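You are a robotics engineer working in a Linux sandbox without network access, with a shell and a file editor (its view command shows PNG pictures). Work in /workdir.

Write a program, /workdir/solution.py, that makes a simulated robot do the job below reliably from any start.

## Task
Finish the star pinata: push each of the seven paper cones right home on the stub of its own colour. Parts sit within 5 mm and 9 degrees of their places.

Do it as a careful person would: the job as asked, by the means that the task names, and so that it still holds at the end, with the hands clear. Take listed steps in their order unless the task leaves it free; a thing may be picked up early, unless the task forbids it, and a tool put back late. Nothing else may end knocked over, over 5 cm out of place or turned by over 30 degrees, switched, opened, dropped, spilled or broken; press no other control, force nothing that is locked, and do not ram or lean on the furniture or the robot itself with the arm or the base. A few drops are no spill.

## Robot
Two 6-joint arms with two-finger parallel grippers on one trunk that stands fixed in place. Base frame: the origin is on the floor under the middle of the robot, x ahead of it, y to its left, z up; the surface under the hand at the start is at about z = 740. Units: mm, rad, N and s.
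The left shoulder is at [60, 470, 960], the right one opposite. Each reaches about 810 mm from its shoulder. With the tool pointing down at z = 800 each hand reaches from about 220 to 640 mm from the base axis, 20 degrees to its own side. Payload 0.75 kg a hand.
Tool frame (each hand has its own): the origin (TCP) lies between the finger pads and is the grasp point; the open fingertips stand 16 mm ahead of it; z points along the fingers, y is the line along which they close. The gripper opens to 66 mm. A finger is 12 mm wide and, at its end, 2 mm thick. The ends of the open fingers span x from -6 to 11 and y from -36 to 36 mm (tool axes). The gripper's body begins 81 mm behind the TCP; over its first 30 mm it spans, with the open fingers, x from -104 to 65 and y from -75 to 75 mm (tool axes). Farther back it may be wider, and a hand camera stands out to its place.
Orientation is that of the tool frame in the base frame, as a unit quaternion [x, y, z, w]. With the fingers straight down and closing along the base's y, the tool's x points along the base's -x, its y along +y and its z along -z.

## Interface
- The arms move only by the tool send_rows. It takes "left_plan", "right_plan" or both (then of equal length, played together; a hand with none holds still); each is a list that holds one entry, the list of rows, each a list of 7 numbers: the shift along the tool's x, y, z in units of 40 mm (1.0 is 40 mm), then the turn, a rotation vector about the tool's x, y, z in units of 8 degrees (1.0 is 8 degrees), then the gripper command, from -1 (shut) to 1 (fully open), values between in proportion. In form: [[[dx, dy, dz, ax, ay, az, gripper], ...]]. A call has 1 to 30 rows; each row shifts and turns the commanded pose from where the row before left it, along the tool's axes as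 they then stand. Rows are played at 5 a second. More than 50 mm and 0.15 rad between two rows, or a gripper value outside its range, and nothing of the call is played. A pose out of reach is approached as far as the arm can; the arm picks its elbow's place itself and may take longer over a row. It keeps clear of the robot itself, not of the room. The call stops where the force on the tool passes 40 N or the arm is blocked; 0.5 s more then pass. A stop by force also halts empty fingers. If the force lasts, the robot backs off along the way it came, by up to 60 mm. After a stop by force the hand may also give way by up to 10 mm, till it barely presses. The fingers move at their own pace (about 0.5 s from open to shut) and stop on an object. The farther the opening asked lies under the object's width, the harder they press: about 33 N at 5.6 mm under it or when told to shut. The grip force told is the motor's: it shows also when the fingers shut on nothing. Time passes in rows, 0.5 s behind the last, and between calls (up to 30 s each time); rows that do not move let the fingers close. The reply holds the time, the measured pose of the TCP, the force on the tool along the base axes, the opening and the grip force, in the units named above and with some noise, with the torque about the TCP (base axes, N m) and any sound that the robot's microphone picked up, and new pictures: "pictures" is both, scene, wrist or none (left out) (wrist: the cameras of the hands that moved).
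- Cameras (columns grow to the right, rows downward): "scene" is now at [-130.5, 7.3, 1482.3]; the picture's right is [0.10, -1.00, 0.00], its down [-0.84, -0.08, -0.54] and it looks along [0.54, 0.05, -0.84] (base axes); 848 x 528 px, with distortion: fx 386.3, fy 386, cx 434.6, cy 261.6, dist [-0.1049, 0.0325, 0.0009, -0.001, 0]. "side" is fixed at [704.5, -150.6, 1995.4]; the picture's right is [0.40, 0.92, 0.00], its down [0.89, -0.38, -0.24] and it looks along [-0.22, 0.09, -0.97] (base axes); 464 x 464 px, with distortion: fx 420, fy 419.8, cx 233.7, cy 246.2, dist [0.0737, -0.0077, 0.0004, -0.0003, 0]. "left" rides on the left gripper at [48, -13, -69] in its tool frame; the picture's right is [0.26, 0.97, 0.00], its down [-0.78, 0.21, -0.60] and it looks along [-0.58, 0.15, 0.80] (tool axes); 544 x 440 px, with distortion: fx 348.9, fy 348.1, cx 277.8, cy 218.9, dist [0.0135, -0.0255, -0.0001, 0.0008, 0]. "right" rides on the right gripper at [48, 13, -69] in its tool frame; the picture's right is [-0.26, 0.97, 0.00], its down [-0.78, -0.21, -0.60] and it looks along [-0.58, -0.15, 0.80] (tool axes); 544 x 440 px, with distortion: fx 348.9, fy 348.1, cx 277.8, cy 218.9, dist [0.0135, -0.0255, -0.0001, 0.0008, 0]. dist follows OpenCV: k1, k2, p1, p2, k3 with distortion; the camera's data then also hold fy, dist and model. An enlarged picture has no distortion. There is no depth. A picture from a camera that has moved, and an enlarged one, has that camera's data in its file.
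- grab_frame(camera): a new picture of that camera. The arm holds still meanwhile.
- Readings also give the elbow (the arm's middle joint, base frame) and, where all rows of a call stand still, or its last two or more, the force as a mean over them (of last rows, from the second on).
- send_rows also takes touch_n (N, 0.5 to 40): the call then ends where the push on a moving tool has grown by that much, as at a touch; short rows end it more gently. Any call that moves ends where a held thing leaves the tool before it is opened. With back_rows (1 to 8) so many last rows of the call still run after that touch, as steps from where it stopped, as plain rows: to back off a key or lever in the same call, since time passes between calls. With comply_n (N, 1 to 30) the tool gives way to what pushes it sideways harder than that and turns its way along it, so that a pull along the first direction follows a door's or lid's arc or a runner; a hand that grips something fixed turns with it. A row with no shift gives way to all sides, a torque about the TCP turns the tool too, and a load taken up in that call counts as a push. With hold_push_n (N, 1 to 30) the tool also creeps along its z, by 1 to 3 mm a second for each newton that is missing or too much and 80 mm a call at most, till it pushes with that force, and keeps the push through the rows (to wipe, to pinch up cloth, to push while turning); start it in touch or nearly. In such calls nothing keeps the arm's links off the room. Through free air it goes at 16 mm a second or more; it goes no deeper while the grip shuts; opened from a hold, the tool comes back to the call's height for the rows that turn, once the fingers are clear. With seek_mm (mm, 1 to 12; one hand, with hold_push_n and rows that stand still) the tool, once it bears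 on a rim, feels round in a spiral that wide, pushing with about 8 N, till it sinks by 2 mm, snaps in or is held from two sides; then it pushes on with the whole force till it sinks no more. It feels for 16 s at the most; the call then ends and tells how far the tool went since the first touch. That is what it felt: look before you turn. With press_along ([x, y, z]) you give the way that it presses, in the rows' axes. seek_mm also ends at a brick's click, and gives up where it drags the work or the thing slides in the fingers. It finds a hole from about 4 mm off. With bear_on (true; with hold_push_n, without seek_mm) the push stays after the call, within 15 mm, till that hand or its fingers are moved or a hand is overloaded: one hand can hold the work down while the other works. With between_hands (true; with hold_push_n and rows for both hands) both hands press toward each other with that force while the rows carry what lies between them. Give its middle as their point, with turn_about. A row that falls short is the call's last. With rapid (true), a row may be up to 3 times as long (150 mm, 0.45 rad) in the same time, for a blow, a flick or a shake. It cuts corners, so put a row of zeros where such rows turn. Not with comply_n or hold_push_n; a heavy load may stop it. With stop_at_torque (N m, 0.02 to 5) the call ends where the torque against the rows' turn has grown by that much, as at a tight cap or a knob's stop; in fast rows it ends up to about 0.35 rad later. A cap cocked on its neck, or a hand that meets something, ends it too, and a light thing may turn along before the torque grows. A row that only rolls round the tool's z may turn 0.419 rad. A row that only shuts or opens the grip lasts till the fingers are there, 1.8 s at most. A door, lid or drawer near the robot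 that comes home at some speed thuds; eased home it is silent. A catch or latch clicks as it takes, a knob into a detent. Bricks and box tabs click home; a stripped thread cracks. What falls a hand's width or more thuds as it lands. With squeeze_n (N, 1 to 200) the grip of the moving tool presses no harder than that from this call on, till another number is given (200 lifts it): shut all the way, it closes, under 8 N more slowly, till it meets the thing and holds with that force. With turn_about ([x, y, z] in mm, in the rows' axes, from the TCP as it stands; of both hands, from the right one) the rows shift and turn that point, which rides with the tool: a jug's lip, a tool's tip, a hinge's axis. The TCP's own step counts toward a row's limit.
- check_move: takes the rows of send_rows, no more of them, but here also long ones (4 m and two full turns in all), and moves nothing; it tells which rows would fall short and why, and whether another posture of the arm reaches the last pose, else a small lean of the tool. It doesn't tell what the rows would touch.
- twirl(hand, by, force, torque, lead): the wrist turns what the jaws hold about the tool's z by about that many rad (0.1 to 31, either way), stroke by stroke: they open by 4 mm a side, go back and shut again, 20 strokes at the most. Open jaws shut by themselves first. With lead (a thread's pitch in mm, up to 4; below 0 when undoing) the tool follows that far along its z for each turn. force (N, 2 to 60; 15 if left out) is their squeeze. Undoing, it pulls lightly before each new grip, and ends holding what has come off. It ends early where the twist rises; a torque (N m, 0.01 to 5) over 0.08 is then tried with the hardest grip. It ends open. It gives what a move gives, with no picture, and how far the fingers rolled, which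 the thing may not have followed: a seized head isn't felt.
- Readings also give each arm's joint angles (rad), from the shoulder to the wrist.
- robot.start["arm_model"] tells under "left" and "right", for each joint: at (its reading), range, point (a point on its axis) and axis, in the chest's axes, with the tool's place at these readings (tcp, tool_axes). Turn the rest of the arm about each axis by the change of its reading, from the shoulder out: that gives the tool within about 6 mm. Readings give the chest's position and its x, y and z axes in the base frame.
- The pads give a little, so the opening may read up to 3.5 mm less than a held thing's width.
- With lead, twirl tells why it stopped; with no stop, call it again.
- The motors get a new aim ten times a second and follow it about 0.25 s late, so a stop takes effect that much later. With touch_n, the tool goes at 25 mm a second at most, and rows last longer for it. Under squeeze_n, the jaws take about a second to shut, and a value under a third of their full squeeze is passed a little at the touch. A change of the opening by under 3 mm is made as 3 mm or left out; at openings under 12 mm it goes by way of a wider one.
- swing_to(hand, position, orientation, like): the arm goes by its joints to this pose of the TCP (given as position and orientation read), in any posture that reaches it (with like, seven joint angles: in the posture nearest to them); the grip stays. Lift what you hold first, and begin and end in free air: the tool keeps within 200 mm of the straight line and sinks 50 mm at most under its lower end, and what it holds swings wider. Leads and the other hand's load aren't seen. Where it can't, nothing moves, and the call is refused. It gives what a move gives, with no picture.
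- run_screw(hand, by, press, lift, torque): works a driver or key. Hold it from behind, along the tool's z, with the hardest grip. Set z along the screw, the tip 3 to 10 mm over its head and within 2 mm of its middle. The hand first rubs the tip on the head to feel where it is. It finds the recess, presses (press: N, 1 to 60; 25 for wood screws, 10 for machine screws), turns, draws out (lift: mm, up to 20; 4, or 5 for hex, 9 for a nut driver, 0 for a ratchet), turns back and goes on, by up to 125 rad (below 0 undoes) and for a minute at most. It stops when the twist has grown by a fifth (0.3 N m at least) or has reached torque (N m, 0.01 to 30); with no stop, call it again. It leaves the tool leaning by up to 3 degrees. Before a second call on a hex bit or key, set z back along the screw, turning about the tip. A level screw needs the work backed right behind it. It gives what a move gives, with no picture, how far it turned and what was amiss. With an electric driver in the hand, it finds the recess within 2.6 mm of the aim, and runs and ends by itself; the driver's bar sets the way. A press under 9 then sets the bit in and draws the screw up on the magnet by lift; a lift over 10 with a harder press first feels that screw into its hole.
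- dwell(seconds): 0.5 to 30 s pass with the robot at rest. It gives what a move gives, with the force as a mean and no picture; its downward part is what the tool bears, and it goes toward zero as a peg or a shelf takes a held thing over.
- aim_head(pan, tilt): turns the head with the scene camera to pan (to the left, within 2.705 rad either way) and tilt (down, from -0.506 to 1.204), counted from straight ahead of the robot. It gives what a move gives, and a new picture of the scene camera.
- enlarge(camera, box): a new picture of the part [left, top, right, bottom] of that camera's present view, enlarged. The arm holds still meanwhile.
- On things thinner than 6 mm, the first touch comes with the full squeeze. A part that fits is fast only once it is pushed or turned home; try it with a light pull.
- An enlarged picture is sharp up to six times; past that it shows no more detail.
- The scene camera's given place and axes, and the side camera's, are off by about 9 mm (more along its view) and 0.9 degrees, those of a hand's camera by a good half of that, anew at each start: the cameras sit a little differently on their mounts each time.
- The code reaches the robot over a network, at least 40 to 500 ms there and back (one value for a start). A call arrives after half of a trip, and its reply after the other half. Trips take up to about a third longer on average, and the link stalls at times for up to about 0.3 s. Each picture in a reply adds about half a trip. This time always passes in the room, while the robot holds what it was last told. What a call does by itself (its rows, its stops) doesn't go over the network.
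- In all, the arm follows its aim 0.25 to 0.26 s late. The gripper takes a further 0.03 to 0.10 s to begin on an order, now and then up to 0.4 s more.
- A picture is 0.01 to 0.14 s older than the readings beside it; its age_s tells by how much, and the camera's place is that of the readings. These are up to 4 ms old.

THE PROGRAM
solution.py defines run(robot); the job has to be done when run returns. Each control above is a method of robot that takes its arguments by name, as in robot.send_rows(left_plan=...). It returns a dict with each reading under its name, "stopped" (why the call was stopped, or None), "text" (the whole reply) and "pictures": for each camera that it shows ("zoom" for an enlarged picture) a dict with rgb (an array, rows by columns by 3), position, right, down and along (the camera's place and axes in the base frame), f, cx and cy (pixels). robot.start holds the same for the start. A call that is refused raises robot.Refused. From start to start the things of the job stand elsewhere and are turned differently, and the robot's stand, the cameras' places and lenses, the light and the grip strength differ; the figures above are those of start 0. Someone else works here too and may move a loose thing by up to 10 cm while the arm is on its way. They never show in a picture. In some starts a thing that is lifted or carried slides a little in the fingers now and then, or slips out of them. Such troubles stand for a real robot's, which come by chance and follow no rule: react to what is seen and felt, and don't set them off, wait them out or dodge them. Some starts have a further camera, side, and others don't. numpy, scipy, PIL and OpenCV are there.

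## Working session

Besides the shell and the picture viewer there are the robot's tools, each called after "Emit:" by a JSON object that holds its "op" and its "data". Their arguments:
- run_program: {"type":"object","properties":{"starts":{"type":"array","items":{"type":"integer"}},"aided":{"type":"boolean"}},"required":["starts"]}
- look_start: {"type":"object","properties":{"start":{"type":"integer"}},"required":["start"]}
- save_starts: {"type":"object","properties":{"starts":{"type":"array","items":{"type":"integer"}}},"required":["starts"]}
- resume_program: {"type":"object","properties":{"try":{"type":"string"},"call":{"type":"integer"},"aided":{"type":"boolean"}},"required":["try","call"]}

Start 0 reads:
time: 0.0
left_position: [326.2, 261.8, 1081.6]
left_orientation: [0.001, 1.0, 0.004, -0.005]
left_wrist_force: [1.1, 0.0, -0.6]
left_ft_torque: [-0.03, 0.0, -0.02]
left_finger_gap: 66.0
left_grasp_force: 0.0
left_joint angles: [0.663, -0.061, 0.0, 1.571, 0.0, 1.646, 0.661]
left_elbow: [92.0, 445.1, 1262.8]
right_position: [284.3, -44.9, 1049.1]
right_orientation: [-0.003, 1.0, -0.008, -0.004]
right_wrist_force: [-0.8, 0.1, 0.9]
right_ft_torque: [0.03, -0.02, 0.01]
right_finger_gap: 66.0
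right_grasp_force: 0.0
right_joint angles: [1.086, 0.466, 0.0, 0.946, 0.002, 1.747, 1.079]
right_elbow: [148.2, -304.1, 1201.0]
chest position: [0.1, -0.1, 960.1]
chest axes: [[1.0, 0.0, 0.0], [0.0, 1.0, 0.0], [0.0, 0.0, 1.0]]
head pan, tilt: [0.096, 0.997]
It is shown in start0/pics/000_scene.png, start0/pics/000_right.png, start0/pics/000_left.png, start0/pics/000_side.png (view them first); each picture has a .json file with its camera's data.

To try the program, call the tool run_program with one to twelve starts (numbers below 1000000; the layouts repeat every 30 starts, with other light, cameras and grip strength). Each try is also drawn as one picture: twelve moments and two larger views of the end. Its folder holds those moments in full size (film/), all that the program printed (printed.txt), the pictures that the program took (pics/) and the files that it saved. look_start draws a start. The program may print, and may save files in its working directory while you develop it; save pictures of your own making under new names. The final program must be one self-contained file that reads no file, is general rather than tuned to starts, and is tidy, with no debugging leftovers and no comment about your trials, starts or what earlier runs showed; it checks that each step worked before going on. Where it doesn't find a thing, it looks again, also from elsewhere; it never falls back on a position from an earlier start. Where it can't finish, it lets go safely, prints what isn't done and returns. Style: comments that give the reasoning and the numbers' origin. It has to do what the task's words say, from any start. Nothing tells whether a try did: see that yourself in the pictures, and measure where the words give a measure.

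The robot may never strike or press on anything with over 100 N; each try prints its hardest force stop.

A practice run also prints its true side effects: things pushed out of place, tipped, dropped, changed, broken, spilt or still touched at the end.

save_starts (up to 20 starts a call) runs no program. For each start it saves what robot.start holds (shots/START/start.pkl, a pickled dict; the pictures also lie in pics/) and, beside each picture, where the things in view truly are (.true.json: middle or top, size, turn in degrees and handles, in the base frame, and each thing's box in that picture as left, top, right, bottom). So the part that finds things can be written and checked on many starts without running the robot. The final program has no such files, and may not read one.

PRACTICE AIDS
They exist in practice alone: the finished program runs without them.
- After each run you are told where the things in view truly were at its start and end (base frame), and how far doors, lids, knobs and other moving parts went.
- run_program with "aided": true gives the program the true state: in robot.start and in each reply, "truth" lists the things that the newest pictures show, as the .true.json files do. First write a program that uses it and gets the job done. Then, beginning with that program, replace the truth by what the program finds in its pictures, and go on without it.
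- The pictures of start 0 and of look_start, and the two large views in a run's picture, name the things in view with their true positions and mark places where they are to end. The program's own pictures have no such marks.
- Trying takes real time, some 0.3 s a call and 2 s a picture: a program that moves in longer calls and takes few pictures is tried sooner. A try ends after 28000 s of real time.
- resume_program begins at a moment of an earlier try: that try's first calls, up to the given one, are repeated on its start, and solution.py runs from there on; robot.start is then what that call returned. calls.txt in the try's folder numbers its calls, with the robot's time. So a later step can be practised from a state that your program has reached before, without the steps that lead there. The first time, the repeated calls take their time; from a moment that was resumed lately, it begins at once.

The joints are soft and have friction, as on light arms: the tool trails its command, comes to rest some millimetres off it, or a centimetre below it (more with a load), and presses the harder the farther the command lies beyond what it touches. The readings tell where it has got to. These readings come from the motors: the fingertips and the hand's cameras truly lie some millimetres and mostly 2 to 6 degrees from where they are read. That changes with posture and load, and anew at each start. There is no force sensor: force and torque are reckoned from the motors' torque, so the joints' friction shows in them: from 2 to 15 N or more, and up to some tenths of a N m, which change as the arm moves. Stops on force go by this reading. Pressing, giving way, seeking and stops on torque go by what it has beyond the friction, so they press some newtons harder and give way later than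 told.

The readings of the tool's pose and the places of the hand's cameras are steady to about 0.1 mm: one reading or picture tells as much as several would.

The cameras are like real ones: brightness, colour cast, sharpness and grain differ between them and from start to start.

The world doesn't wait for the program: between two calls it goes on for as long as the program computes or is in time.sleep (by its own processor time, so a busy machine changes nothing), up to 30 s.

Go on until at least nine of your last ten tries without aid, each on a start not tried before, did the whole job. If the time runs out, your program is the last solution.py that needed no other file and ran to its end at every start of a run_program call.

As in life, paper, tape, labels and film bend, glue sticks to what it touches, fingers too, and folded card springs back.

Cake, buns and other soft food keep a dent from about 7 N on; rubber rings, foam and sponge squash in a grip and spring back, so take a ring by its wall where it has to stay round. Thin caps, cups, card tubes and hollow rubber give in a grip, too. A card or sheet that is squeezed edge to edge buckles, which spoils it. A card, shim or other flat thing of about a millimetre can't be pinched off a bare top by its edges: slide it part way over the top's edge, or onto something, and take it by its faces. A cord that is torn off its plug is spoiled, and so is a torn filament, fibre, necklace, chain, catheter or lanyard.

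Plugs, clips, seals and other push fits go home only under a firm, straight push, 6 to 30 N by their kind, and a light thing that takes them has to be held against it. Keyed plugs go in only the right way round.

```bash
cd /workdir; ls -laR . | head -50; cat start0/pics/*.json; nproc; free -g; python3 -V
```

```text
.:
total 16
drwxr-xr-x  4 agent agent 4096 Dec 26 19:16 .
drwxr-xr-x 22 root  root  4096 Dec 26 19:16 ..
drwxr-xr-x  2 agent agent 4096 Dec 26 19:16 pics
drwxr-xr-x  3 agent agent 4096 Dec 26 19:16 start0

./pics:
total 8
drwxr-xr-x 2 agent agent 4096 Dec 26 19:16 .
drwxr-xr-x 4 agent agent 4096 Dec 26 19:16 ..

./start0:
total 12
drwxr-xr-x 3 agent agent 4096 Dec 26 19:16 .
drwxr-xr-x 4 agent agent 4096 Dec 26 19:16 ..
drwxr-xr-x 2 agent agent 4096 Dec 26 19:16 pics

./start0/pics:
total 1464
drwxr-xr-x 2 agent agent   4096 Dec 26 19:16 .
drwxr-xr-x 3 agent agent   4096 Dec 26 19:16 ..
-rw-r--r-- 1 agent agent    274 Jan  1  1970 000_left.json
-rw-r--r-- 1 agent agent 322432 Jan  1  1970 000_left.png
-rw-r--r-- 1 agent agent    275 Jan  1  1970 000_right.json
-rw-r--r-- 1 agent agent 291614 Jan  1  1970 000_right.png
-rw-r--r-- 1 agent agent    273 Jan  1  1970 000_scene.json
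-rw-r--r-- 1 agent agent 552313 Jan  1  1970 000_scene.png
-rw-r--r-- 1 agent agent    273 Jan  1  1970 000_side.json
-rw-r--r-- 1 agent agent 302047 Jan  1  1970 000_side.png
{"position": [278.5, 248.1, 1151.7], "right": [-0.2535, 0.9672, 0.0113], "down": [0.7818, 0.198, 0.5913], "along": [0.5696, 0.1588, -0.8064], "f": 348.9, "cx": 277.8, "cy": 218.9, "fy": 348.1, "dist": [0.0135, -0.0255, -0.0001, 0.0008, 0], "model": "radial", "age_s": 0.021}{"position": [237.4, -31.8, 1119.3], "right": [0.2512, 0.9678, -0.0156], "down": [0.781, -0.1931, 0.594], "along": [0.5718, -0.1614, -0.8044], "f": 348.9, "cx": 277.8, "cy": 218.9, "fy": 348.1, "dist": [0.0135, -0.0255, -0.0001, 0.0008, 0], "model": "radial", "age_s": 0.026}{"position": [-130.5, 7.3, 1482.3], "right": [0.0958, -0.9954, 0.0], "down": [-0.8356, -0.0804, -0.5434], "along": [0.5409, 0.0521, -0.8395], "f": 386.3, "cx": 434.6, "cy": 261.6, "fy": 386.0, "dist": [-0.1049, 0.0325, 0.0009, -0.001, 0], "model": "radial", "age_s": 0.024}{"position": [704.5, -150.6, 1995.4], "right": [0.3952, 0.9186, 0.0], "down": [0.8924, -0.384, -0.2369], "along": [-0.2177, 0.0936, -0.9715], "f": 420.0, "cx": 233.7, "cy": 246.2, "fy": 419.8, "dist": [0.0737, -0.0077, 0.0004, -0.0003, 0], "model": "radial", "age_s": 0.02}2
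               total        used        free      shared  buff/cache   available
Mem:               3           0           3           0           0           3
Swap:              0           0           0
Python 3.13.15
```

View /workdir/start0/pics/000_scene.png

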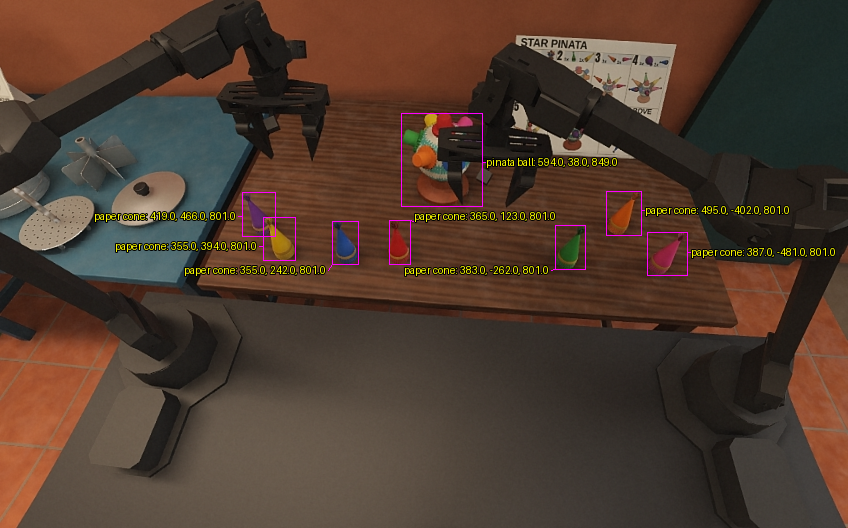

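View /workdir/start0/pics/000_right.png

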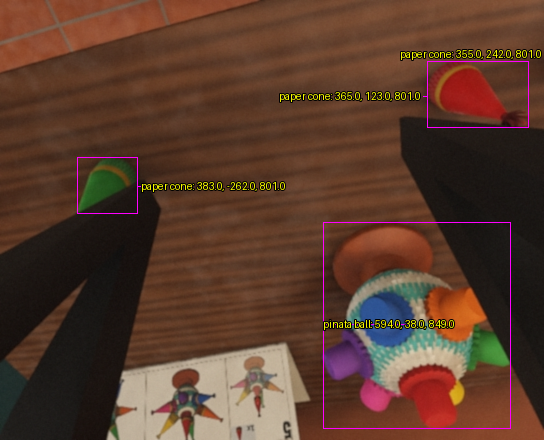

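View /workdir/start0/pics/000_left.png

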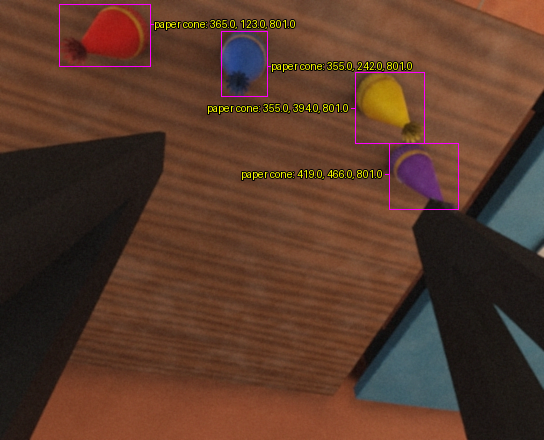

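View /workdir/start0/pics/000_side.png

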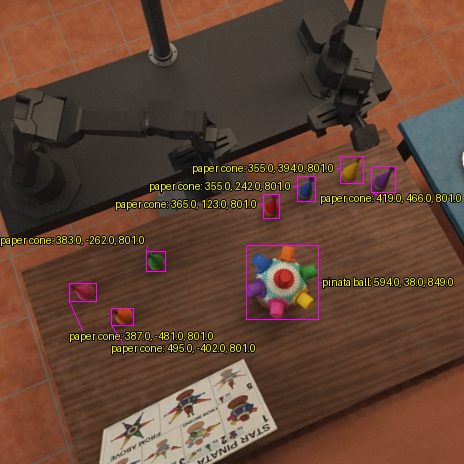

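Emit:
{"op": "save_starts", "data": {"starts": [0,1,2,3,4,5,6,7,8,9,10,11,12,13,14,15,16,17,18,19]}}

```text
shots/0: start.pkl, pics/000_scene.true.json, pics/000_right.true.json, pics/000_left.true.json, pics/000_side.true.json
shots/1: start.pkl, pics/000_scene.true.json, pics/000_right.true.json, pics/000_left.true.json, pics/000_side.true.json
shots/2: start.pkl, pics/000_scene.true.json, pics/000_right.true.json, pics/000_left.true.json, pics/000_side.true.json
shots/3: start.pkl, pics/000_scene.true.json, pics/000_right.true.json, pics/000_left.true.json, pics/000_side.true.json
shots/4: start.pkl, pics/000_scene.true.json, pics/000_right.true.json, pics/000_left.true.json, pics/000_side.true.json
shots/5: start.pkl, pics/000_scene.true.json, pics/000_right.true.json, pics/000_left.true.json, pics/000_side.true.json
shots/6: start.pkl, pics/000_scene.true.json, pics/000_right.true.json, pics/000_left.true.json, pics/000_side.true.json
shots/7: start.pkl, pics/000_scene.true.json, pics/000_right.true.json, pics/000_left.true.json, pics/000_side.true.json
shots/8: start.pkl, pics/000_scene.true.json, pics/000_right.true.json, pics/000_left.true.json, pics/000_side.true.json
shots/9: start.pkl, pics/000_scene.true.json, pics/000_right.true.json, pics/000_left.true.json, pics/000_side.true.json
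shots/10: start.pkl, pics/000_scene.true.json, pics/000_right.true.json, pics/000_left.true.json, pics/000_side.true.json
shots/11: start.pkl, pics/000_scene.true.json, pics/000_right.true.json, pics/000_left.true.json, pics/000_side.true.json
shots/12: start.pkl, pics/000_scene.true.json, pics/000_right.true.json, pics/000_left.true.json, pics/000_side.true.json
shots/13: start.pkl, pics/000_scene.true.json, pics/000_right.true.json, pics/000_left.true.json, pics/000_side.true.json
shots/14: start.pkl, pics/000_scene.true.json, pics/000_right.true.json, pics/000_left.true.json, pics/000_side.true.json
shots/15: start.pkl, pics/000_scene.true.json, pics/000_right.true.json, pics/000_left.true.json, pics/000_side.true.json
shots/16: start.pkl, pics/000_scene.true.json, pics/000_right.true.json, pics/000_left.true.json, pics/000_side.true.json
shots/17: start.pkl, pics/000_scene.true.json, pics/000_right.true.json, pics/000_left.true.json, pics/000_side.true.json
shots/18: start.pkl, pics/000_scene.true.json, pics/000_right.true.json, pics/000_left.true.json, pics/000_side.true.json
shots/19: start.pkl, pics/000_scene.true.json, pics/000_right.true.json, pics/000_left.true.json, pics/000_side.true.json
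```

Emit:
{"op": "look_start", "data": {"start": 1}}

```text
time: 0.0
left_position: [310.1, 169.7, 1050.9]
left_orientation: [0.001, 1.0, 0.004, -0.004]
left_wrist_force: [0.2, -0.9, 0.5]
left_ft_torque: [0.03, 0.01, -0.03]
left_finger_gap: 66.0
left_grasp_force: 0.0
left_joint angles: [0.876, 0.115, 0.0, 1.457, 0.002, 1.583, 0.873]
left_elbow: [120.0, 398.1, 1250.9]
right_position: [281.9, -60.7, 1049.8]
right_orientation: [-0.003, 1.0, -0.007, -0.003]
right_wrist_force: [0.1, 0.4, -0.5]
right_ft_torque: [0.01, -0.02, 0.01]
right_finger_gap: 66.0
right_grasp_force: 0.0
right_joint angles: [1.073, 0.396, 0.0, 1.054, 0.0, 1.707, 1.068]
right_elbow: [141.7, -320.0, 1213.9]
chest position: [0.0, 0.0, 960.0]
chest axes: [[1.0, 0.0004, 0.0], [-0.0004, 1.0, 0.0], [0.0, 0.0, 1.0]]
head pan, tilt: [-0.049, 0.773]
pictures: runs/002_start1/pics/000_scene.png, runs/002_start1/pics/000_right.png, runs/002_start1/pics/000_left.png, runs/002_start1/pics/000_side.png
```

```bash
cd /workdir; cat shots/0/pics/000_scene.true.json; echo; cat shots/0/pics/000_side.true.json; echo; python3 -c "
import pickle,pprint
d=pickle.load(open('shots/0/start.pkl','rb'))
for k,v in d.items():
    if k=='pictures':
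        for c,p in v.items():
            print(c,{a:(b if a!='rgb' else b.shape) for a,b in p.items()})
    else:
        print(k); pprint.pprint(v,width=200)
"; python3 -c "import cv2,scipy,numpy;print(cv2.__version__,scipy.__version__,numpy.__version__)"; pip list 2>/dev/null
```

```text
{"time_s": 0.0, "things": [{"name": "pinata ball", "centre": [594.0, 38.0, 849.0], "size": [197.0, 178.0, 219.0], "yaw": -35.0, "tilt": 0, "foot_top_z": [740.0, 959.0], "box": [401, 113, 482, 206]}, {"name": "paper cone", "centre": [387.0, -481.0, 801.0], "size": [45.0, 45.0, 121.0], "yaw": 62.0, "tilt": 0, "foot_top_z": [740.0, 861.0], "box": [647, 232, 687, 275]}, {"name": "paper cone", "centre": [355.0, 394.0, 801.0], "size": [45.0, 45.0, 121.0], "yaw": 96.0, "tilt": 0, "foot_top_z": [740.0, 861.0], "box": [263, 217, 295, 260]}, {"name": "paper cone", "centre": [383.0, -262.0, 801.0], "size": [45.0, 45.0, 121.0], "yaw": -17.0, "tilt": 0, "foot_top_z": [740.0, 861.0], "box": [555, 225, 585, 269]}, {"name": "paper cone", "centre": [495.0, -402.0, 801.0], "size": [45.0, 45.0, 121.0], "yaw": -62.0, "tilt": 0, "foot_top_z": [740.0, 861.0], "box": [606, 191, 641, 235]}, {"name": "paper cone", "centre": [355.0, 242.0, 801.0], "size": [45.0, 45.0, 121.0], "yaw": -142.0, "tilt": 0, "foot_top_z": [740.0, 861.0], "box": [332, 221, 358, 264]}, {"name": "paper cone", "centre": [419.0, 466.0, 801.0], "size": [45.0, 45.0, 121.0], "yaw": 43.0, "tilt": 0, "foot_top_z": [740.0, 861.0], "box": [242, 192, 275, 236]}, {"name": "paper cone", "centre": [365.0, 123.0, 801.0], "size": [45.0, 45.0, 121.0], "yaw": 105.0, "tilt": 0, "foot_top_z": [740.0, 861.0], "box": [389, 220, 410, 264]}]}
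{"time_s": 0.0, "things": [{"name": "pinata ball", "centre": [594.0, 38.0, 849.0], "size": [197.0, 178.0, 219.0], "yaw": -35.0, "tilt": 0, "foot_top_z": [740.0, 959.0], "box": [246, 245, 318, 319]}, {"name": "paper cone", "centre": [387.0, -481.0, 801.0], "size": [45.0, 45.0, 121.0], "yaw": 62.0, "tilt": 0, "foot_top_z": [740.0, 861.0], "box": [69, 283, 96, 301]}, {"name": "paper cone", "centre": [355.0, 394.0, 801.0], "size": [45.0, 45.0, 121.0], "yaw": 96.0, "tilt": 0, "foot_top_z": [740.0, 861.0], "box": [340, 156, 363, 183]}, {"name": "paper cone", "centre": [383.0, -262.0, 801.0], "size": [45.0, 45.0, 121.0], "yaw": -17.0, "tilt": 0, "foot_top_z": [740.0, 861.0], "box": [146, 251, 165, 271]}, {"name": "paper cone", "centre": [495.0, -402.0, 801.0], "size": [45.0, 45.0, 121.0], "yaw": -62.0, "tilt": 0, "foot_top_z": [740.0, 861.0], "box": [111, 308, 133, 325]}, {"name": "paper cone", "centre": [355.0, 242.0, 801.0], "size": [45.0, 45.0, 121.0], "yaw": -142.0, "tilt": 0, "foot_top_z": [740.0, 861.0], "box": [297, 176, 315, 201]}, {"name": "paper cone", "centre": [419.0, 466.0, 801.0], "size": [45.0, 45.0, 121.0], "yaw": 43.0, "tilt": 0, "foot_top_z": [740.0, 861.0], "box": [371, 166, 395, 192]}, {"name": "paper cone", "centre": [365.0, 123.0, 801.0], "size": [45.0, 45.0, 121.0], "yaw": 105.0, "tilt": 0, "foot_top_z": [740.0, 861.0], "box": [263, 194, 279, 218]}]}
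stopped
None
text
('time: 0.0\n'
 'left_position: [326.2, 261.8, 1081.6]\n'
 'left_orientation: [0.001, 1.0, 0.004, -0.005]\n'
 'left_wrist_force: [1.1, 0.0, -0.6]\n'
 'left_ft_torque: [-0.03, 0.0, -0.02]\n'
 'left_finger_gap: 66.0\n'
 'left_grasp_force: 0.0\n'
 'left_joint angles: [0.663, -0.061, 0.0, 1.571, 0.0, 1.646, 0.661]\n'
 'left_elbow: [92.0, 445.1, 1262.8]\n'
 'right_position: [284.3, -44.9, 1049.1]\n'
 'right_orientation: [-0.003, 1.0, -0.008, -0.004]\n'
 'right_wrist_force: [-0.8, 0.1, 0.9]\n'
 'right_ft_torque: [0.03, -0.02, 0.01]\n'
 'right_finger_gap: 66.0\n'
 'right_grasp_force: 0.0\n'
 'right_joint angles: [1.086, 0.466, 0.0, 0.946, 0.002, 1.747, 1.079]\n'
 'right_elbow: [148.2, -304.1, 1201.0]\n'
 'chest position: [0.1, -0.1, 960.1]\n'
 'chest axes: [[1.0, 0.0, 0.0], [0.0, 1.0, 0.0], [0.0, 0.0, 1.0]]\n'
 'head pan, tilt: [0.096, 0.997]')
time
0.0
left_position
[326.2, 261.8, 1081.6]
left_orientation
[0.001, 1.0, 0.004, -0.005]
left_wrist_force
[1.1, 0.0, -0.6]
left_ft_torque
[-0.03, 0.0, -0.02]
left_finger_gap
66.0
left_grasp_force
0.0
left_joint angles
[0.663, -0.061, 0.0, 1.571, 0.0, 1.646, 0.661]
left_elbow
[92.0, 445.1, 1262.8]
right_position
[284.3, -44.9, 1049.1]
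right_orientation
[-0.003, 1.0, -0.008, -0.004]
right_wrist_force
[-0.8, 0.1, 0.9]
right_ft_torque
[0.03, -0.02, 0.01]
right_finger_gap
66.0
right_grasp_force
0.0
right_joint angles
[1.086, 0.466, 0.0, 0.946, 0.002, 1.747, 1.079]
right_elbow
[148.2, -304.1, 1201.0]
chest position
[0.1, -0.1, 960.1]
chest axes
[[1.0, 0.0, 0.0], [0.0, 1.0, 0.0], [0.0, 0.0, 1.0]]
head pan, tilt
[0.096, 0.997]
scene {'position': array([-130.5,    7.3, 1482.3]), 'right': array([ 0.0958, -0.9954,  0.    ]), 'down': array([-0.8356, -0.0804, -0.5434]), 'along': array([ 0.5409,  0.0521, -0.8395]), 'f': 386.3, 'cx': 434.6, 'cy': 261.6, 'fy': 386.0, 'dist': array([-0.1049,  0.0325,  0.0009, -0.001 ,  0.    ]), 'model': 'radial', 'age_s': 0.024, 'rgb': (528, 848, 3)}
right {'position': array([ 237.4,  -31.8, 1119.3]), 'right': array([ 0.2512,  0.9678, -0.0156]), 'down': array([ 0.781 , -0.1931,  0.594 ]), 'along': array([ 0.5718, -0.1614, -0.8044]), 'f': 348.9, 'cx': 277.8, 'cy': 218.9, 'fy': 348.1, 'dist': array([ 0.0135, -0.0255, -0.0001,  0.0008,  0.    ]), 'model': 'radial', 'age_s': 0.026, 'rgb': (440, 544, 3)}
left {'position': array([ 278.5,  248.1, 1151.7]), 'right': array([-0.2535,  0.9672,  0.0113]), 'down': array([0.7818, 0.198 , 0.5913]), 'along': array([ 0.5696,  0.1588, -0.8064]), 'f': 348.9, 'cx': 277.8, 'cy': 218.9, 'fy': 348.1, 'dist': array([ 0.0135, -0.0255, -0.0001,  0.0008,  0.    ]), 'model': 'radial', 'age_s': 0.021, 'rgb': (440, 544, 3)}
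side {'position': array([ 704.5, -150.6, 1995.4]), 'right': array([0.3952, 0.9186, 0.    ]), 'down': array([ 0.8924, -0.384 , -0.2369]), 'along': array([-0.2177,  0.0936, -0.9715]), 'f': 420.0, 'cx': 233.7, 'cy': 246.2, 'fy': 419.8, 'dist': array([ 0.0737, -0.0077,  0.0004, -0.0003,  0.    ]), 'model': 'radial', 'age_s': 0.02, 'rgb': (464, 464, 3)}
arm_model
{'left': {'at': [0.66392, -0.06109, 0.0, 1.57097, 0.0, 1.64567, 0.66148],
          'axis': [[0.0, 0.0, -1.0], [0.6162, 0.7876, 0.0], [0.0, 0.0, 0.0], [0.6162, 0.7876, 0.0], [-0.7862, 0.615, -0.0609], [0.6162, 0.7876, 0.0], [0.0109, -0.0086, 0.9999]],
          'point': [[60.0, 470.0, -48.0], [60.0, 470.0, 0.0], [60.0, 470.0, 0.0], [92.4, 444.7, 303.1], [249.6, 321.7, 315.3], [328.2, 260.2, 321.4], [327.1, 261.1, 216.6]],
          'range': [[-3.05433, 3.05433], [-1.81514, 1.22173], [0.0, 0.0], [0.03491, 3.10669], [-3.05433, 3.05433], [-1.8326, 2.19911], [-3.05433, 3.05433]],
          'slides': [False, False, False, False, False, False, False],
          'tcp': [326.1, 261.9, 121.6],
          'tool_axes': [[-0.9999, 0.0015, 0.0101], [0.0016, 1.0, 0.0086], [-0.0101, 0.0086, -0.9999]]},
 'right': {'at': [1.0849, 0.46583, 0.0, 0.94562, 0.00087, 1.74742, 1.07879],
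           'axis': [[0.0, 0.0, 1.0], [-0.8843, 0.467, 0.0], [0.0, 0.0, 0.0], [-0.8843, 0.467, 0.0], [0.4611, 0.8731, 0.1587], [-0.8843, 0.4669, 0.0009], [-0.0089, -0.0149, -0.9999]],
           'point': [[60.0, -470.0, -48.1], [60.0, -470.0, 0.0], [60.0, -470.0, 0.0], [147.8, -303.8, 241.3], [240.0, -129.2, 273.0], [286.1, -41.9, 288.9], [285.2, -43.4, 184.2]],
           'range': [[-3.05433, 3.05433], [-1.81514, 1.22173], [0.0, 0.0], [0.03491, 3.10669], [-3.05433, 3.05433], [-1.8326, 2.19911], [-3.05433, 3.05433]],
           'slides': [False, False, False, False, False, False, False],
           'tcp': [284.4, -44.9, 89.2],
           'tool_axes': [[-1.0, -0.0054, 0.0081], [-0.0055, 0.9999, -0.0148], [-0.0081, -0.0149, -0.9999]]}}
4.12.0 1.16.1 2.3.5
```

Emit:
{"op": "save_starts", "data": {"starts": [20,21,22,23,24,25,26,27,28,29]}}

```text
shots/20: start.pkl, pics/000_scene.true.json, pics/000_right.true.json, pics/000_left.true.json, pics/000_side.true.json
shots/21: start.pkl, pics/000_scene.true.json, pics/000_right.true.json, pics/000_left.true.json, pics/000_side.true.json
shots/22: start.pkl, pics/000_scene.true.json, pics/000_right.true.json, pics/000_left.true.json, pics/000_side.true.json
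shots/23: start.pkl, pics/000_scene.true.json, pics/000_right.true.json, pics/000_left.true.json, pics/000_side.true.json
shots/24: start.pkl, pics/000_scene.true.json, pics/000_right.true.json, pics/000_left.true.json, pics/000_side.true.json
shots/25: start.pkl, pics/000_scene.true.json, pics/000_right.true.json, pics/000_left.true.json, pics/000_side.true.json
shots/26: start.pkl, pics/000_scene.true.json, pics/000_right.true.json, pics/000_left.true.json, pics/000_side.true.json
shots/27: start.pkl, pics/000_scene.true.json, pics/000_right.true.json, pics/000_left.true.json, pics/000_side.true.json
shots/28: start.pkl, pics/000_scene.true.json, pics/000_right.true.json, pics/000_left.true.json, pics/000_side.true.json
shots/29: start.pkl, pics/000_scene.true.json, pics/000_right.true.json, pics/000_left.true.json, pics/000_side.true.json
```

View /workdir/runs/002_start1/pics/000_scene.png

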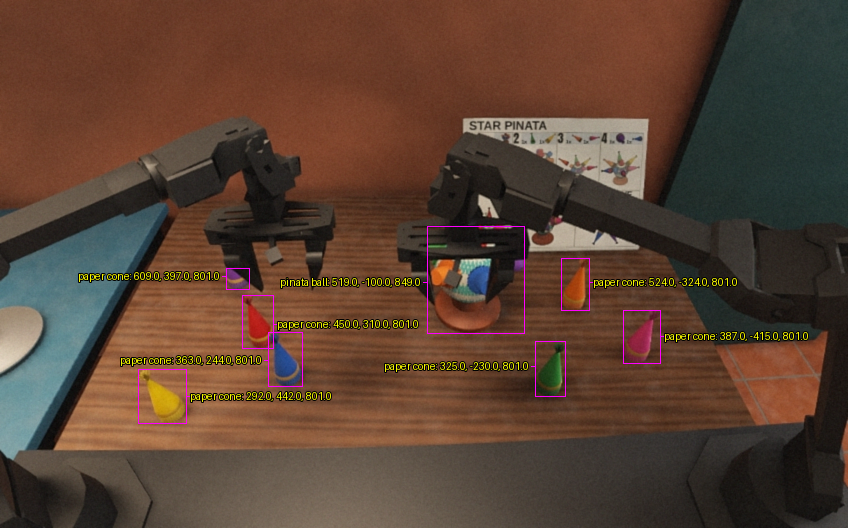

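```bash
cd /workdir; cat > ov.py <<'E'
import pickle,json,numpy as np,cv2,glob
ims=[]
for s in range(30):
    d=pickle.load(open(f'shots/{s}/start.pkl','rb'))
    T={}
    for f in glob.glob(f'shots/{s}/pics/*.true.json'):
        for t in json.load(open(f))['things']:
            T[(t['name'],tuple(t['centre']))]=t
    print(s,list(d['pictures']),d['head pan, tilt'],d['left_position'],d['right_position'],d['chest position'])
    for t in T.values():
        if t['name']!='paper cone': print('   ',t['name'],t['centre'],t['size'],t['yaw'],t['foot_top_z'])
    print('    cones',[(int(t['centre'][0]),int(t['centre'][1])) for t in T.values() if t['name']=='paper cone'],set((tuple(t['size']),t['tilt']) for t in T.values() if t['name']=='paper cone'))
    im=cv2.resize(d['pictures']['scene']['rgb'],(636,396),interpolation=cv2.INTER_AREA)[:,:,::-1].copy()
    cv2.putText(im,str(s),(5,25),0,0.9,(255,255,255),2)
    ims.append(im)
for k in range(0,30,12):
    g=ims[k:k+12]
    while len(g)<12: g.append(g[0]*0)
    cv2.imwrite(f'pics/ov{k}.png',np.vstack([np.hstack(g[i:i+3]) for i in range(0,12,3)]))
E
python3 ov.py
```

```text
0 ['scene', 'right', 'left', 'side'] [0.096, 0.997] [326.2, 261.8, 1081.6] [284.3, -44.9, 1049.1] [0.1, -0.1, 960.1]
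    pinata ball [594.0, 38.0, 849.0] [197.0, 178.0, 219.0] -35.0 [740.0, 959.0]
    cones [(387, -481), (355, 394), (383, -262), (495, -402), (355, 242), (419, 466), (365, 123)] {((45.0, 45.0, 121.0), 0)}
1 ['scene', 'right', 'left', 'side'] [-0.049, 0.773] [310.1, 169.7, 1050.9] [281.9, -60.7, 1049.8] [0.0, 0.0, 960.0]
    pinata ball [519.0, -100.0, 849.0] [197.0, 178.0, 219.0] -47.0 [740.0, 959.0]
    cones [(387, -415), (292, 442), (325, -230), (524, -324), (363, 244), (609, 397), (450, 310)] {((45.0, 45.0, 121.0), 0)}
2 ['scene', 'right', 'left', 'side'] [-0.12, 0.756] [279.0, 758.8, 1041.3] [283.4, -54.7, 1049.4] [0.2, -0.1, 960.0]
    pinata ball [504.0, 33.0, 849.0] [197.0, 178.0, 219.0] 59.0 [740.0, 959.0]
    steamer lid [495.0, 825.0, 766.0] [196.0, 196.0, 53.0] -90.0 [740.0, 793.0]
    steamer rack [385.0, 1020.0, 814.0] [180.0, 180.0, 148.0] -90.0 [740.0, 888.0]
    cones [(476, -409), (572, 308), (323, -171), (576, -221), (389, 272), (703, 344), (460, 283)] {((45.0, 45.0, 121.0), 0)}
3 ['scene', 'right', 'left', 'side'] [0.019, 1.054] [324.2, 264.2, 1051.1] [282.4, -56.4, 1049.7] [0.1, -0.1, 960.1]
    pinata ball [407.0, 12.0, 849.0] [197.0, 178.0, 219.0] 63.0 [740.0, 959.0]
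    cones [(376, -346), (330, 452), (371, -235), (540, -192), (267, 273), (366, 301), (269, 190)] {((45.0, 45.0, 121.0), 0)}
4 ['scene', 'right', 'left', 'side'] [-0.047, 0.696] [277.9, 77.5, 1050.0] [266.7, -110.9, 1076.2] [0.0, -0.1, 960.0]
    pinata ball [448.0, -98.0, 849.0] [197.0, 178.0, 219.0] -22.0 [740.0, 959.0]
    cones [(548, -393), (483, 254), (358, -358), (664, -351), (463, 127), (594, 193), (599, 104)] {((45.0, 45.0, 121.0), 0)}
5 ['scene', 'right', 'left', 'side'] [-0.272, 0.799] [278.7, 74.6, 1084.3] [353.2, -223.0, 1075.8] [-0.0, 0.0, 960.1]
    pinata ball [522.0, -178.0, 849.0] [197.0, 178.0, 219.0] 140.0 [740.0, 959.0]
    cones [(392, -587), (436, 200), (446, -489), (446, -375), (338, 6), (606, 118), (499, 55)] {((45.0, 45.0, 121.0), 0)}
6 ['scene', 'right', 'left', 'side'] [0.19, 0.806] [308.9, 171.1, 1092.9] [276.1, -84.2, 1079.5] [0.1, 0.1, 960.0]
    pinata ball [497.0, -11.0, 849.0] [197.0, 178.0, 219.0] -139.0 [740.0, 959.0]
    cones [(551, -307), (505, 424), (508, -220), (596, -193), (356, 209), (449, 255), (566, 246)] {((45.0, 45.0, 121.0), 0)}
7 ['scene', 'right', 'left', 'side'] [-0.271, 0.878] [300.8, 186.4, 1075.2] [277.7, -77.3, 1049.9] [0.0, -0.1, 959.8]
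    pinata ball [389.0, -3.0, 849.0] [197.0, 178.0, 219.0] -115.0 [740.0, 959.0]
    cones [(506, -531), (390, 306), (365, -212), (530, -394), (311, 207), (516, 338), (471, 235)] {((45.0, 45.0, 121.0), 0)}
8 ['scene', 'right', 'left', 'side'] [-0.195, 0.958] [315.7, 158.6, 1050.1] [277.0, -81.2, 1049.6] [0.0, 0.0, 960.0]
    pinata ball [490.0, 16.0, 849.0] [197.0, 178.0, 219.0] 88.0 [740.0, 959.0]
    cones [(545, -474), (365, 382), (333, -281), (552, -323), (332, 119), (648, 273), (424, 260)] {((45.0, 45.0, 121.0), 0)}
9 ['scene', 'right', 'left', 'side'] [-0.302, 0.991] [276.4, 84.3, 1049.7] [289.3, -203.7, 1127.0] [0.1, -0.0, 959.9]
    pinata ball [419.0, -162.0, 849.0] [197.0, 178.0, 219.0] -98.0 [740.0, 959.0]
    cones [(478, -503), (350, 239), (378, -458), (525, -420), (440, 134), (612, 184), (464, 58)] {((45.0, 45.0, 121.0), 0)}
10 ['scene', 'right', 'left', 'side'] [-0.171, 0.888] [260.0, 126.5, 1109.4] [269.8, -102.3, 1083.0] [-0.0, 0.2, 959.9]
    pinata ball [542.0, -119.0, 849.0] [197.0, 178.0, 219.0] -25.0 [740.0, 959.0]
    cones [(418, -489), (383, 297), (355, -217), (417, -346), (430, 179), (560, 306), (498, 68)] {((45.0, 45.0, 121.0), 0)}
11 ['scene', 'right', 'left', 'side'] [-0.267, 0.948] [363.2, 205.5, 1050.0] [276.1, -82.0, 1049.9] [-0.1, 0.1, 959.8]
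    pinata ball [532.0, -91.0, 849.0] [197.0, 178.0, 219.0] -3.0 [740.0, 959.0]
    cones [(599, -501), (384, 296), (471, -372), (495, -297), (516, 61), (582, 379), (432, 177)] {((45.0, 45.0, 121.0), 0)}
12 ['scene', 'right', 'left', 'side'] [-0.014, 0.75] [323.3, 143.0, 1050.1] [333.4, -112.4, 1049.3] [-0.2, -0.0, 960.1]
    pinata ball [532.0, -101.0, 849.0] [197.0, 178.0, 219.0] -109.0 [740.0, 959.0]
    cones [(490, -464), (425, 275), (394, -421), (455, -280), (245, 244), (516, 280), (407, 204)] {((45.0, 45.0, 121.0), 0)}
13 ['scene', 'right', 'left', 'side'] [-0.372, 0.799] [309.2, 171.1, 1050.3] [329.6, -125.4, 1050.0] [0.3, 0.1, 960.0]
    pinata ball [500.0, -42.0, 849.0] [197.0, 178.0, 219.0] -145.0 [740.0, 959.0]
    cones [(377, -502), (352, 263), (487, -392), (608, -428), (485, 200), (587, 305), (649, 138)] {((45.0, 45.0, 121.0), 0)}
14 ['scene', 'right', 'left', 'side'] [-0.052, 0.836] [284.4, 46.8, 1049.6] [288.7, -204.2, 1118.1] [-0.0, 0.0, 959.9]
    pinata ball [477.0, -239.0, 849.0] [197.0, 178.0, 219.0] -108.0 [740.0, 959.0]
    cones [(468, -542), (396, 187), (405, -448), (569, -442), (329, -1), (478, 124), (569, -56)] {((45.0, 45.0, 121.0), 0)}
15 ['scene', 'right', 'left', 'side'] [0.054, 0.756] [311.3, 732.9, 1082.9] [339.4, -702.7, 1074.3] [0.0, 0.1, 960.0]
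    pinata ball [472.0, -76.0, 849.0] [197.0, 178.0, 219.0] 31.0 [740.0, 959.0]
    steamer lid [545.0, 775.0, 766.0] [196.0, 196.0, 53.0] -90.0 [740.0, 793.0]
    steamer rack [435.0, 970.0, 814.0] [180.0, 180.0, 148.0] -90.0 [740.0, 888.0]
    cones [(628, -403), (575, 219), (395, -355), (591, -250), (398, 146), (547, 333), (474, 121)] {((45.0, 45.0, 121.0), 0)}
16 ['scene', 'right', 'left', 'side'] [-0.019, 0.744] [275.9, 85.5, 1049.6] [266.0, -112.1, 1086.4] [0.0, 0.0, 960.0]
    pinata ball [442.0, -130.0, 849.0] [197.0, 178.0, 219.0] 128.0 [740.0, 959.0]
    cones [(523, -502), (490, 312), (375, -376), (568, -399), (376, 244), (603, 285), (382, 59)] {((45.0, 45.0, 121.0), 0)}
17 ['scene', 'right', 'left', 'side'] [-0.304, 0.773] [335.5, 109.0, 1049.8] [318.7, -151.6, 1050.1] [0.0, 0.1, 959.9]
    pinata ball [661.0, -105.0, 849.0] [197.0, 178.0, 219.0] 166.0 [740.0, 959.0]
    cones [(396, -510), (405, 112), (438, -273), (517, -270), (426, -99), (646, 79), (507, 131)] {((45.0, 45.0, 121.0), 0)}
18 ['scene', 'right', 'left', 'side'] [-0.157, 0.935] [385.2, 236.8, 1050.5] [277.0, -79.5, 1049.4] [-0.2, -0.1, 960.3]
    pinata ball [475.0, -48.0, 849.0] [197.0, 178.0, 219.0] 26.0 [740.0, 959.0]
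    cones [(402, -403), (424, 214), (381, -241), (520, -290), (423, 296), (630, 302), (679, 151)] {((45.0, 45.0, 121.0), 0)}
19 ['scene', 'right', 'left', 'side'] [-0.159, 0.939] [279.3, 72.8, 1095.6] [363.3, -206.2, 1050.4] [-0.1, -0.1, 960.1]
    pinata ball [537.0, -116.0, 849.0] [197.0, 178.0, 219.0] -94.0 [740.0, 959.0]
    cones [(366, -483), (339, 240), (412, -327), (450, -477), (340, -39), (584, 202), (376, 133)] {((45.0, 45.0, 121.0), 0)}
20 ['scene', 'right', 'left', 'side'] [-0.04, 0.831] [273.1, 93.7, 1101.7] [317.2, -154.5, 1050.6] [0.1, -0.0, 960.0]
    pinata ball [538.0, -164.0, 849.0] [197.0, 178.0, 219.0] -10.0 [740.0, 959.0]
    cones [(471, -534), (372, 305), (355, -418), (451, -330), (457, 223), (697, 193), (387, 97)] {((45.0, 45.0, 121.0), 0)}
21 ['scene', 'right', 'left', 'side'] [0.038, 0.909] [319.3, 151.8, 1050.4] [280.6, -66.4, 1049.9] [0.1, -0.0, 959.8]
    pinata ball [328.0, -30.0, 849.0] [197.0, 178.0, 219.0] 28.0 [740.0, 959.0]
    cones [(339, -342), (511, 342), (346, -256), (419, -350), (342, 158), (605, 225), (455, 172)] {((45.0, 45.0, 121.0), 0)}
22 ['scene', 'right', 'left', 'side'] [-0.133, 0.749] [335.6, 109.5, 1049.5] [333.5, -114.8, 1050.0] [-0.1, -0.0, 959.9]
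    pinata ball [526.0, -68.0, 849.0] [197.0, 178.0, 219.0] 70.0 [740.0, 959.0]
    cones [(543, -470), (516, 305), (387, -259), (535, -315), (429, 174), (626, 178), (528, 185)] {((45.0, 45.0, 121.0), 0)}
23 ['scene', 'right', 'left', 'side'] [-0.012, 0.855] [355.2, 219.2, 1051.1] [332.0, -118.6, 1049.7] [0.1, -0.0, 960.0]
    pinata ball [541.0, -51.0, 849.0] [197.0, 178.0, 219.0] 0.0 [740.0, 959.0]
    cones [(528, -419), (610, 410), (498, -277), (602, -375), (356, 103), (691, 322), (522, 327)] {((45.0, 45.0, 121.0), 0)}
24 ['scene', 'right', 'left', 'side'] [0.119, 0.894] [355.9, 218.8, 1051.1] [347.2, -691.9, 1041.5] [-0.0, 0.0, 959.9]
    pinata ball [417.0, -20.0, 849.0] [197.0, 178.0, 219.0] -53.0 [740.0, 959.0]
    cones [(620, -375), (440, 359), (387, -413), (591, -256), (308, 266), (678, 168), (588, 134)] {((45.0, 45.0, 121.0), 0)}
25 ['scene', 'right', 'left', 'side'] [-0.129, 0.668] [305.0, 179.6, 1116.0] [319.3, -149.2, 1050.1] [0.0, -0.1, 959.9]
    pinata ball [452.0, -149.0, 849.0] [197.0, 178.0, 219.0] -175.0 [740.0, 959.0]
    cones [(597, -506), (526, 302), (433, -333), (667, -233), (398, 246), (655, 349), (555, 156)] {((45.0, 45.0, 121.0), 0)}
26 ['scene', 'right', 'left', 'side'] [-0.272, 0.956] [295.9, 193.4, 1098.4] [348.5, -690.1, 1040.2] [-0.0, -0.1, 960.1]
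    pinata ball [548.0, -43.0, 849.0] [197.0, 178.0, 219.0] -32.0 [740.0, 959.0]
    pinata leaflet [672.0, -503.0, 873.0] [420.0, 193.0, 265.0] -89.0 [740.0, 1005.0]
    cones [(435, -507), (278, 268), (396, -415), (616, -231), (290, 93), (559, 296), (360, 183)] {((45.0, 45.0, 121.0), 0)}
27 ['scene', 'right', 'left', 'side'] [-0.176, 0.714] [280.0, 69.1, 1049.4] [308.3, -172.7, 1112.0] [-0.0, 0.2, 959.8]
    pinata ball [408.0, -135.0, 849.0] [197.0, 178.0, 219.0] 155.0 [740.0, 959.0]
    cones [(364, -469), (429, 248), (349, -377), (442, -408), (379, 169), (542, 130), (405, 79)] {((45.0, 45.0, 121.0), 0)}
28 ['scene', 'right', 'left', 'side'] [0.126, 0.745] [304.9, 179.6, 1099.8] [278.7, -74.2, 1096.6] [0.0, -0.2, 960.0]
    pinata ball [402.0, -72.0, 849.0] [197.0, 178.0, 219.0] -180.0 [740.0, 959.0]
    cones [(408, -347), (359, 312), (548, -202), (558, -299), (266, 164), (440, 268), (580, 27)] {((45.0, 45.0, 121.0), 0)}
29 ['scene', 'right', 'left', 'side'] [-0.192, 0.932] [318.9, 150.8, 1050.0] [271.6, -97.7, 1107.3] [0.1, -0.0, 960.1]
    pinata ball [424.0, -21.0, 849.0] [197.0, 178.0, 219.0] 89.0 [740.0, 959.0]
    cones [(463, -355), (336, 254), (382, -339), (552, -380), (428, 188), (681, 228), (601, 60)] {((45.0, 45.0, 121.0), 0)}
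```

View /workdir/pics/ov0.png

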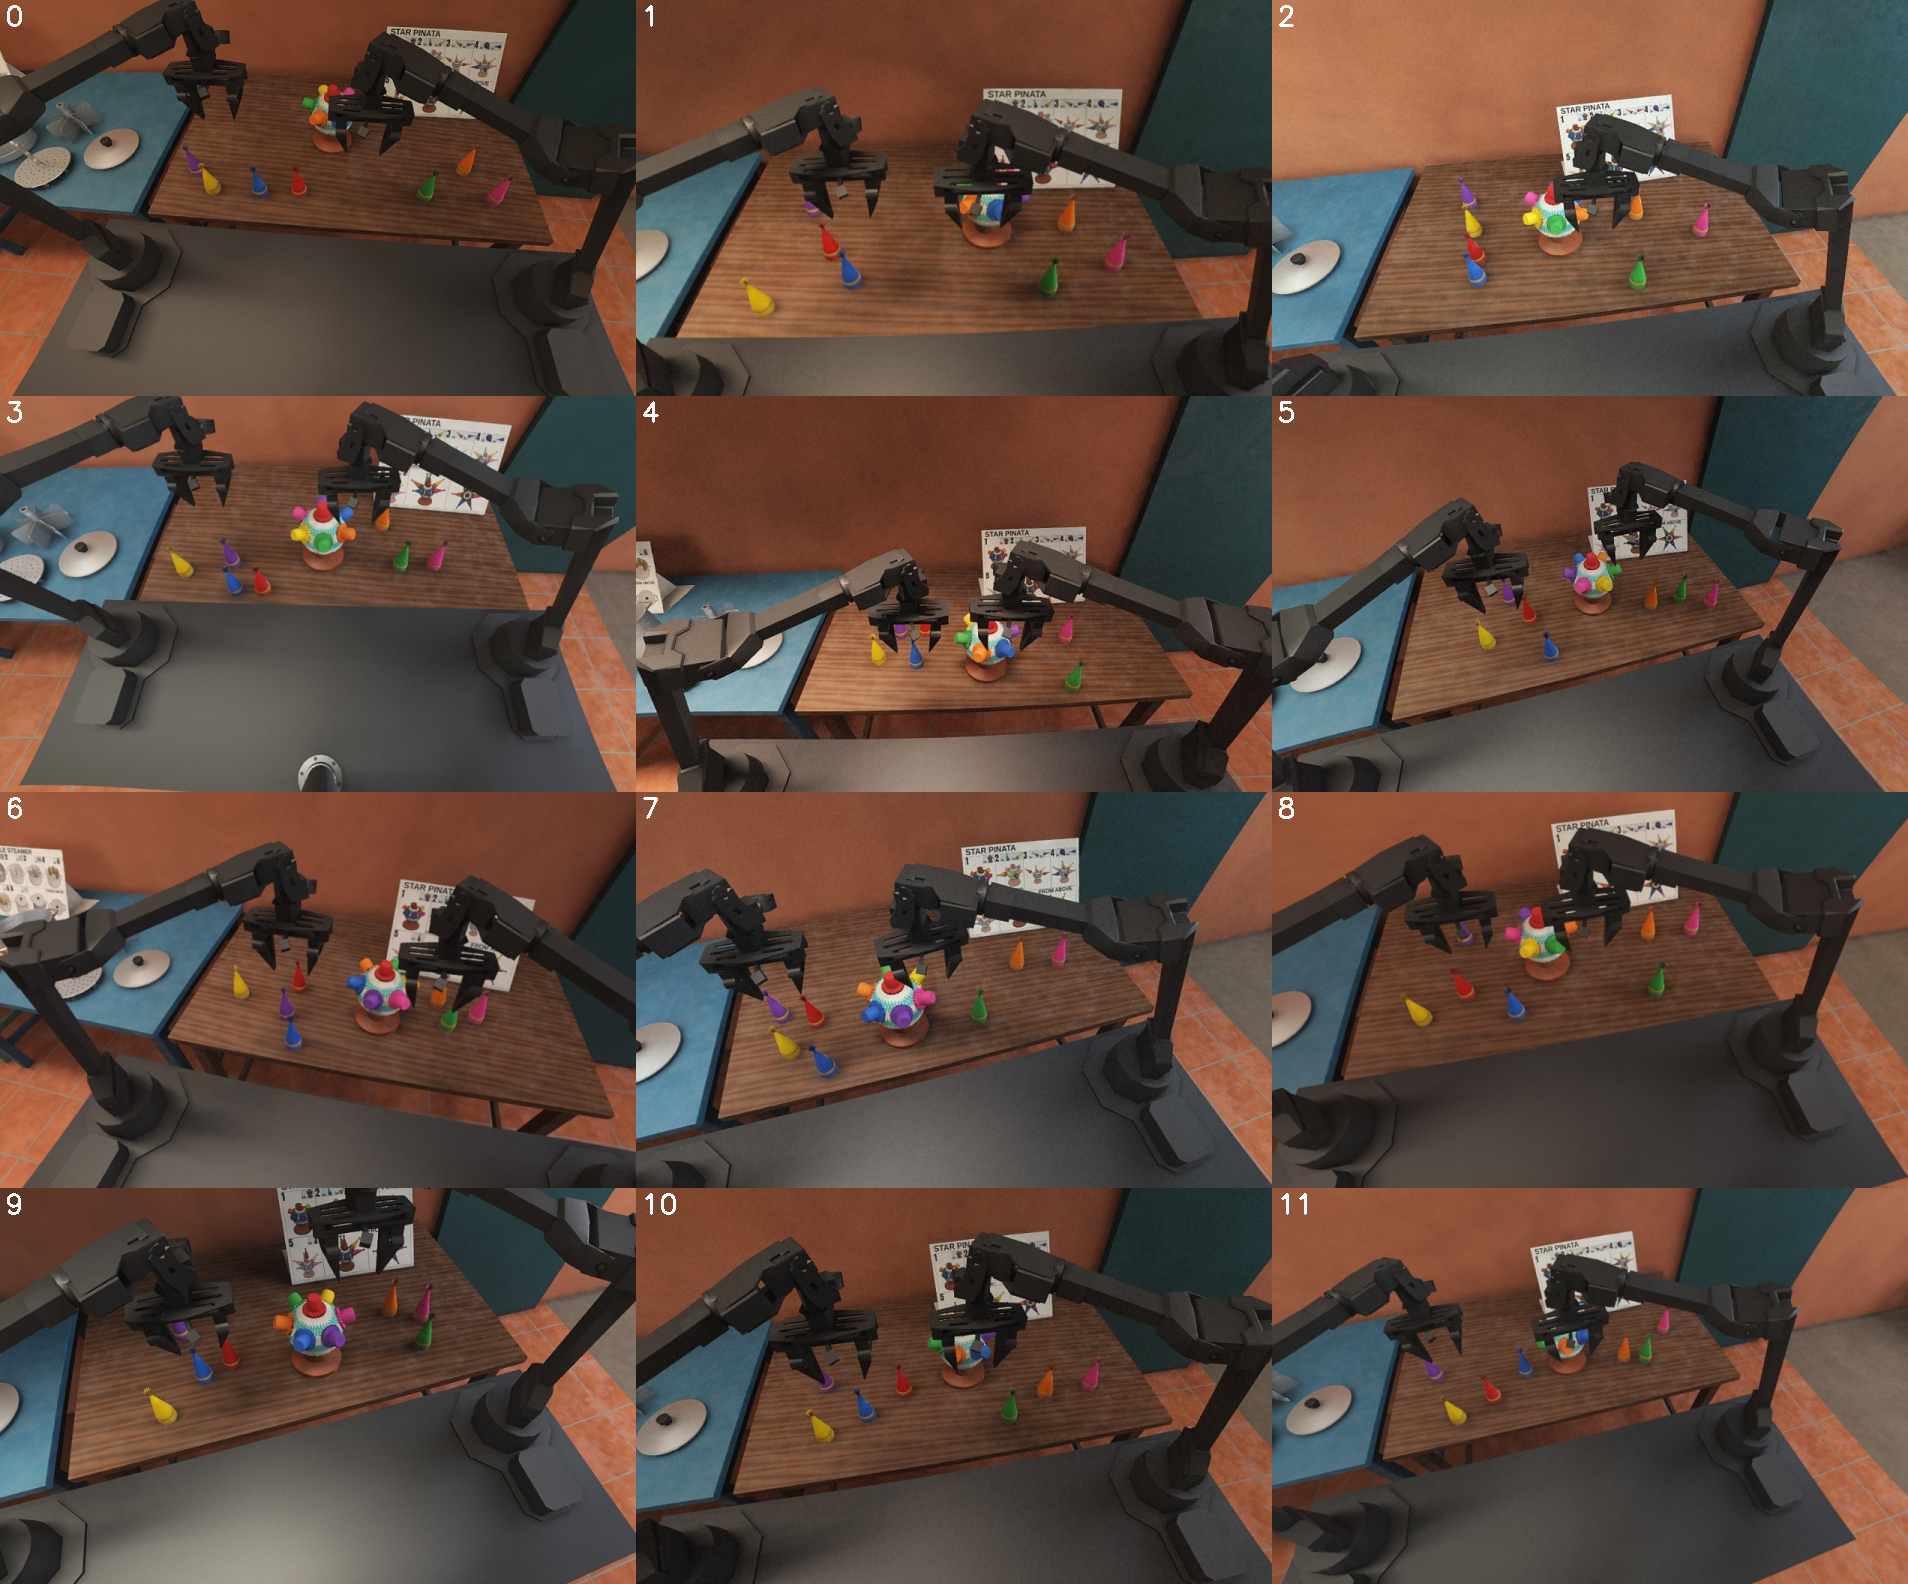

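```bash
cd /workdir; cat > solution.py <<'E'
import numpy as np, cv2, pickle
from scipy.spatial.transform import Rotation as Rot
def proj(p,X):
    d=np.array(X,float)-p['position']
    c=np.array([d@p['right'],d@p['down'],d@p['along']])
    u,_=cv2.projectPoints(c[None],np.zeros(3),np.zeros(3),np.array([[p['f'],0,p['cx']],[0,p.get('fy',p['f']),p['cy']],[0,0,1]]),np.array(p.get('dist',np.zeros(5)),float))
    return u[0,0]
def run(robot):
    s=robot.start
    print(s.get('truth'))
    print([m for m in dir(robot) if not m.startswith('_')])
    def rows(h,goal,n=12):
        R=Rot.from_quat(s[h+'_orientation']).as_matrix()
        d=R.T@(np.array(goal)-s[h+'_position'])/n/40
        return [[list(d)+[0,0,0,1]]*n]
    r=robot.send_rows(left_plan=rows('left',[400,600,1100],14),right_plan=rows('right',[400,-600,1100],14),pictures='both')
    print(r['text'])
    r=robot.aim_head(pan=-0.1,tilt=0.7)
    print(r['text'])
    p=r['pictures']['scene']
    T=r['truth']
    print(T)
    for t in T:
        if t['name']=='pinata ball': B=t['centre']
        if t['name']=='paper cone': C=t['centre']
    def z(cam,p,X,w):
        u=proj(p,X)
        r=robot.enlarge(camera=cam,box=[int(u[0]-w),int(u[1]-w),int(u[0]+w),int(u[1]+w)])
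        print(r['text'],{k:(v if k!='rgb' else v.shape) for k,v in r['pictures']['zoom'].items()})
    z('scene',p,B,60)
    z('scene',p,C,30)
    z('scene',p,[B[0]+330,B[1]-150,870],110)
    z('side',s['pictures']['side'],B,45)
    r=robot.grab_frame(camera='side')
E
```

```text
(no output)
```

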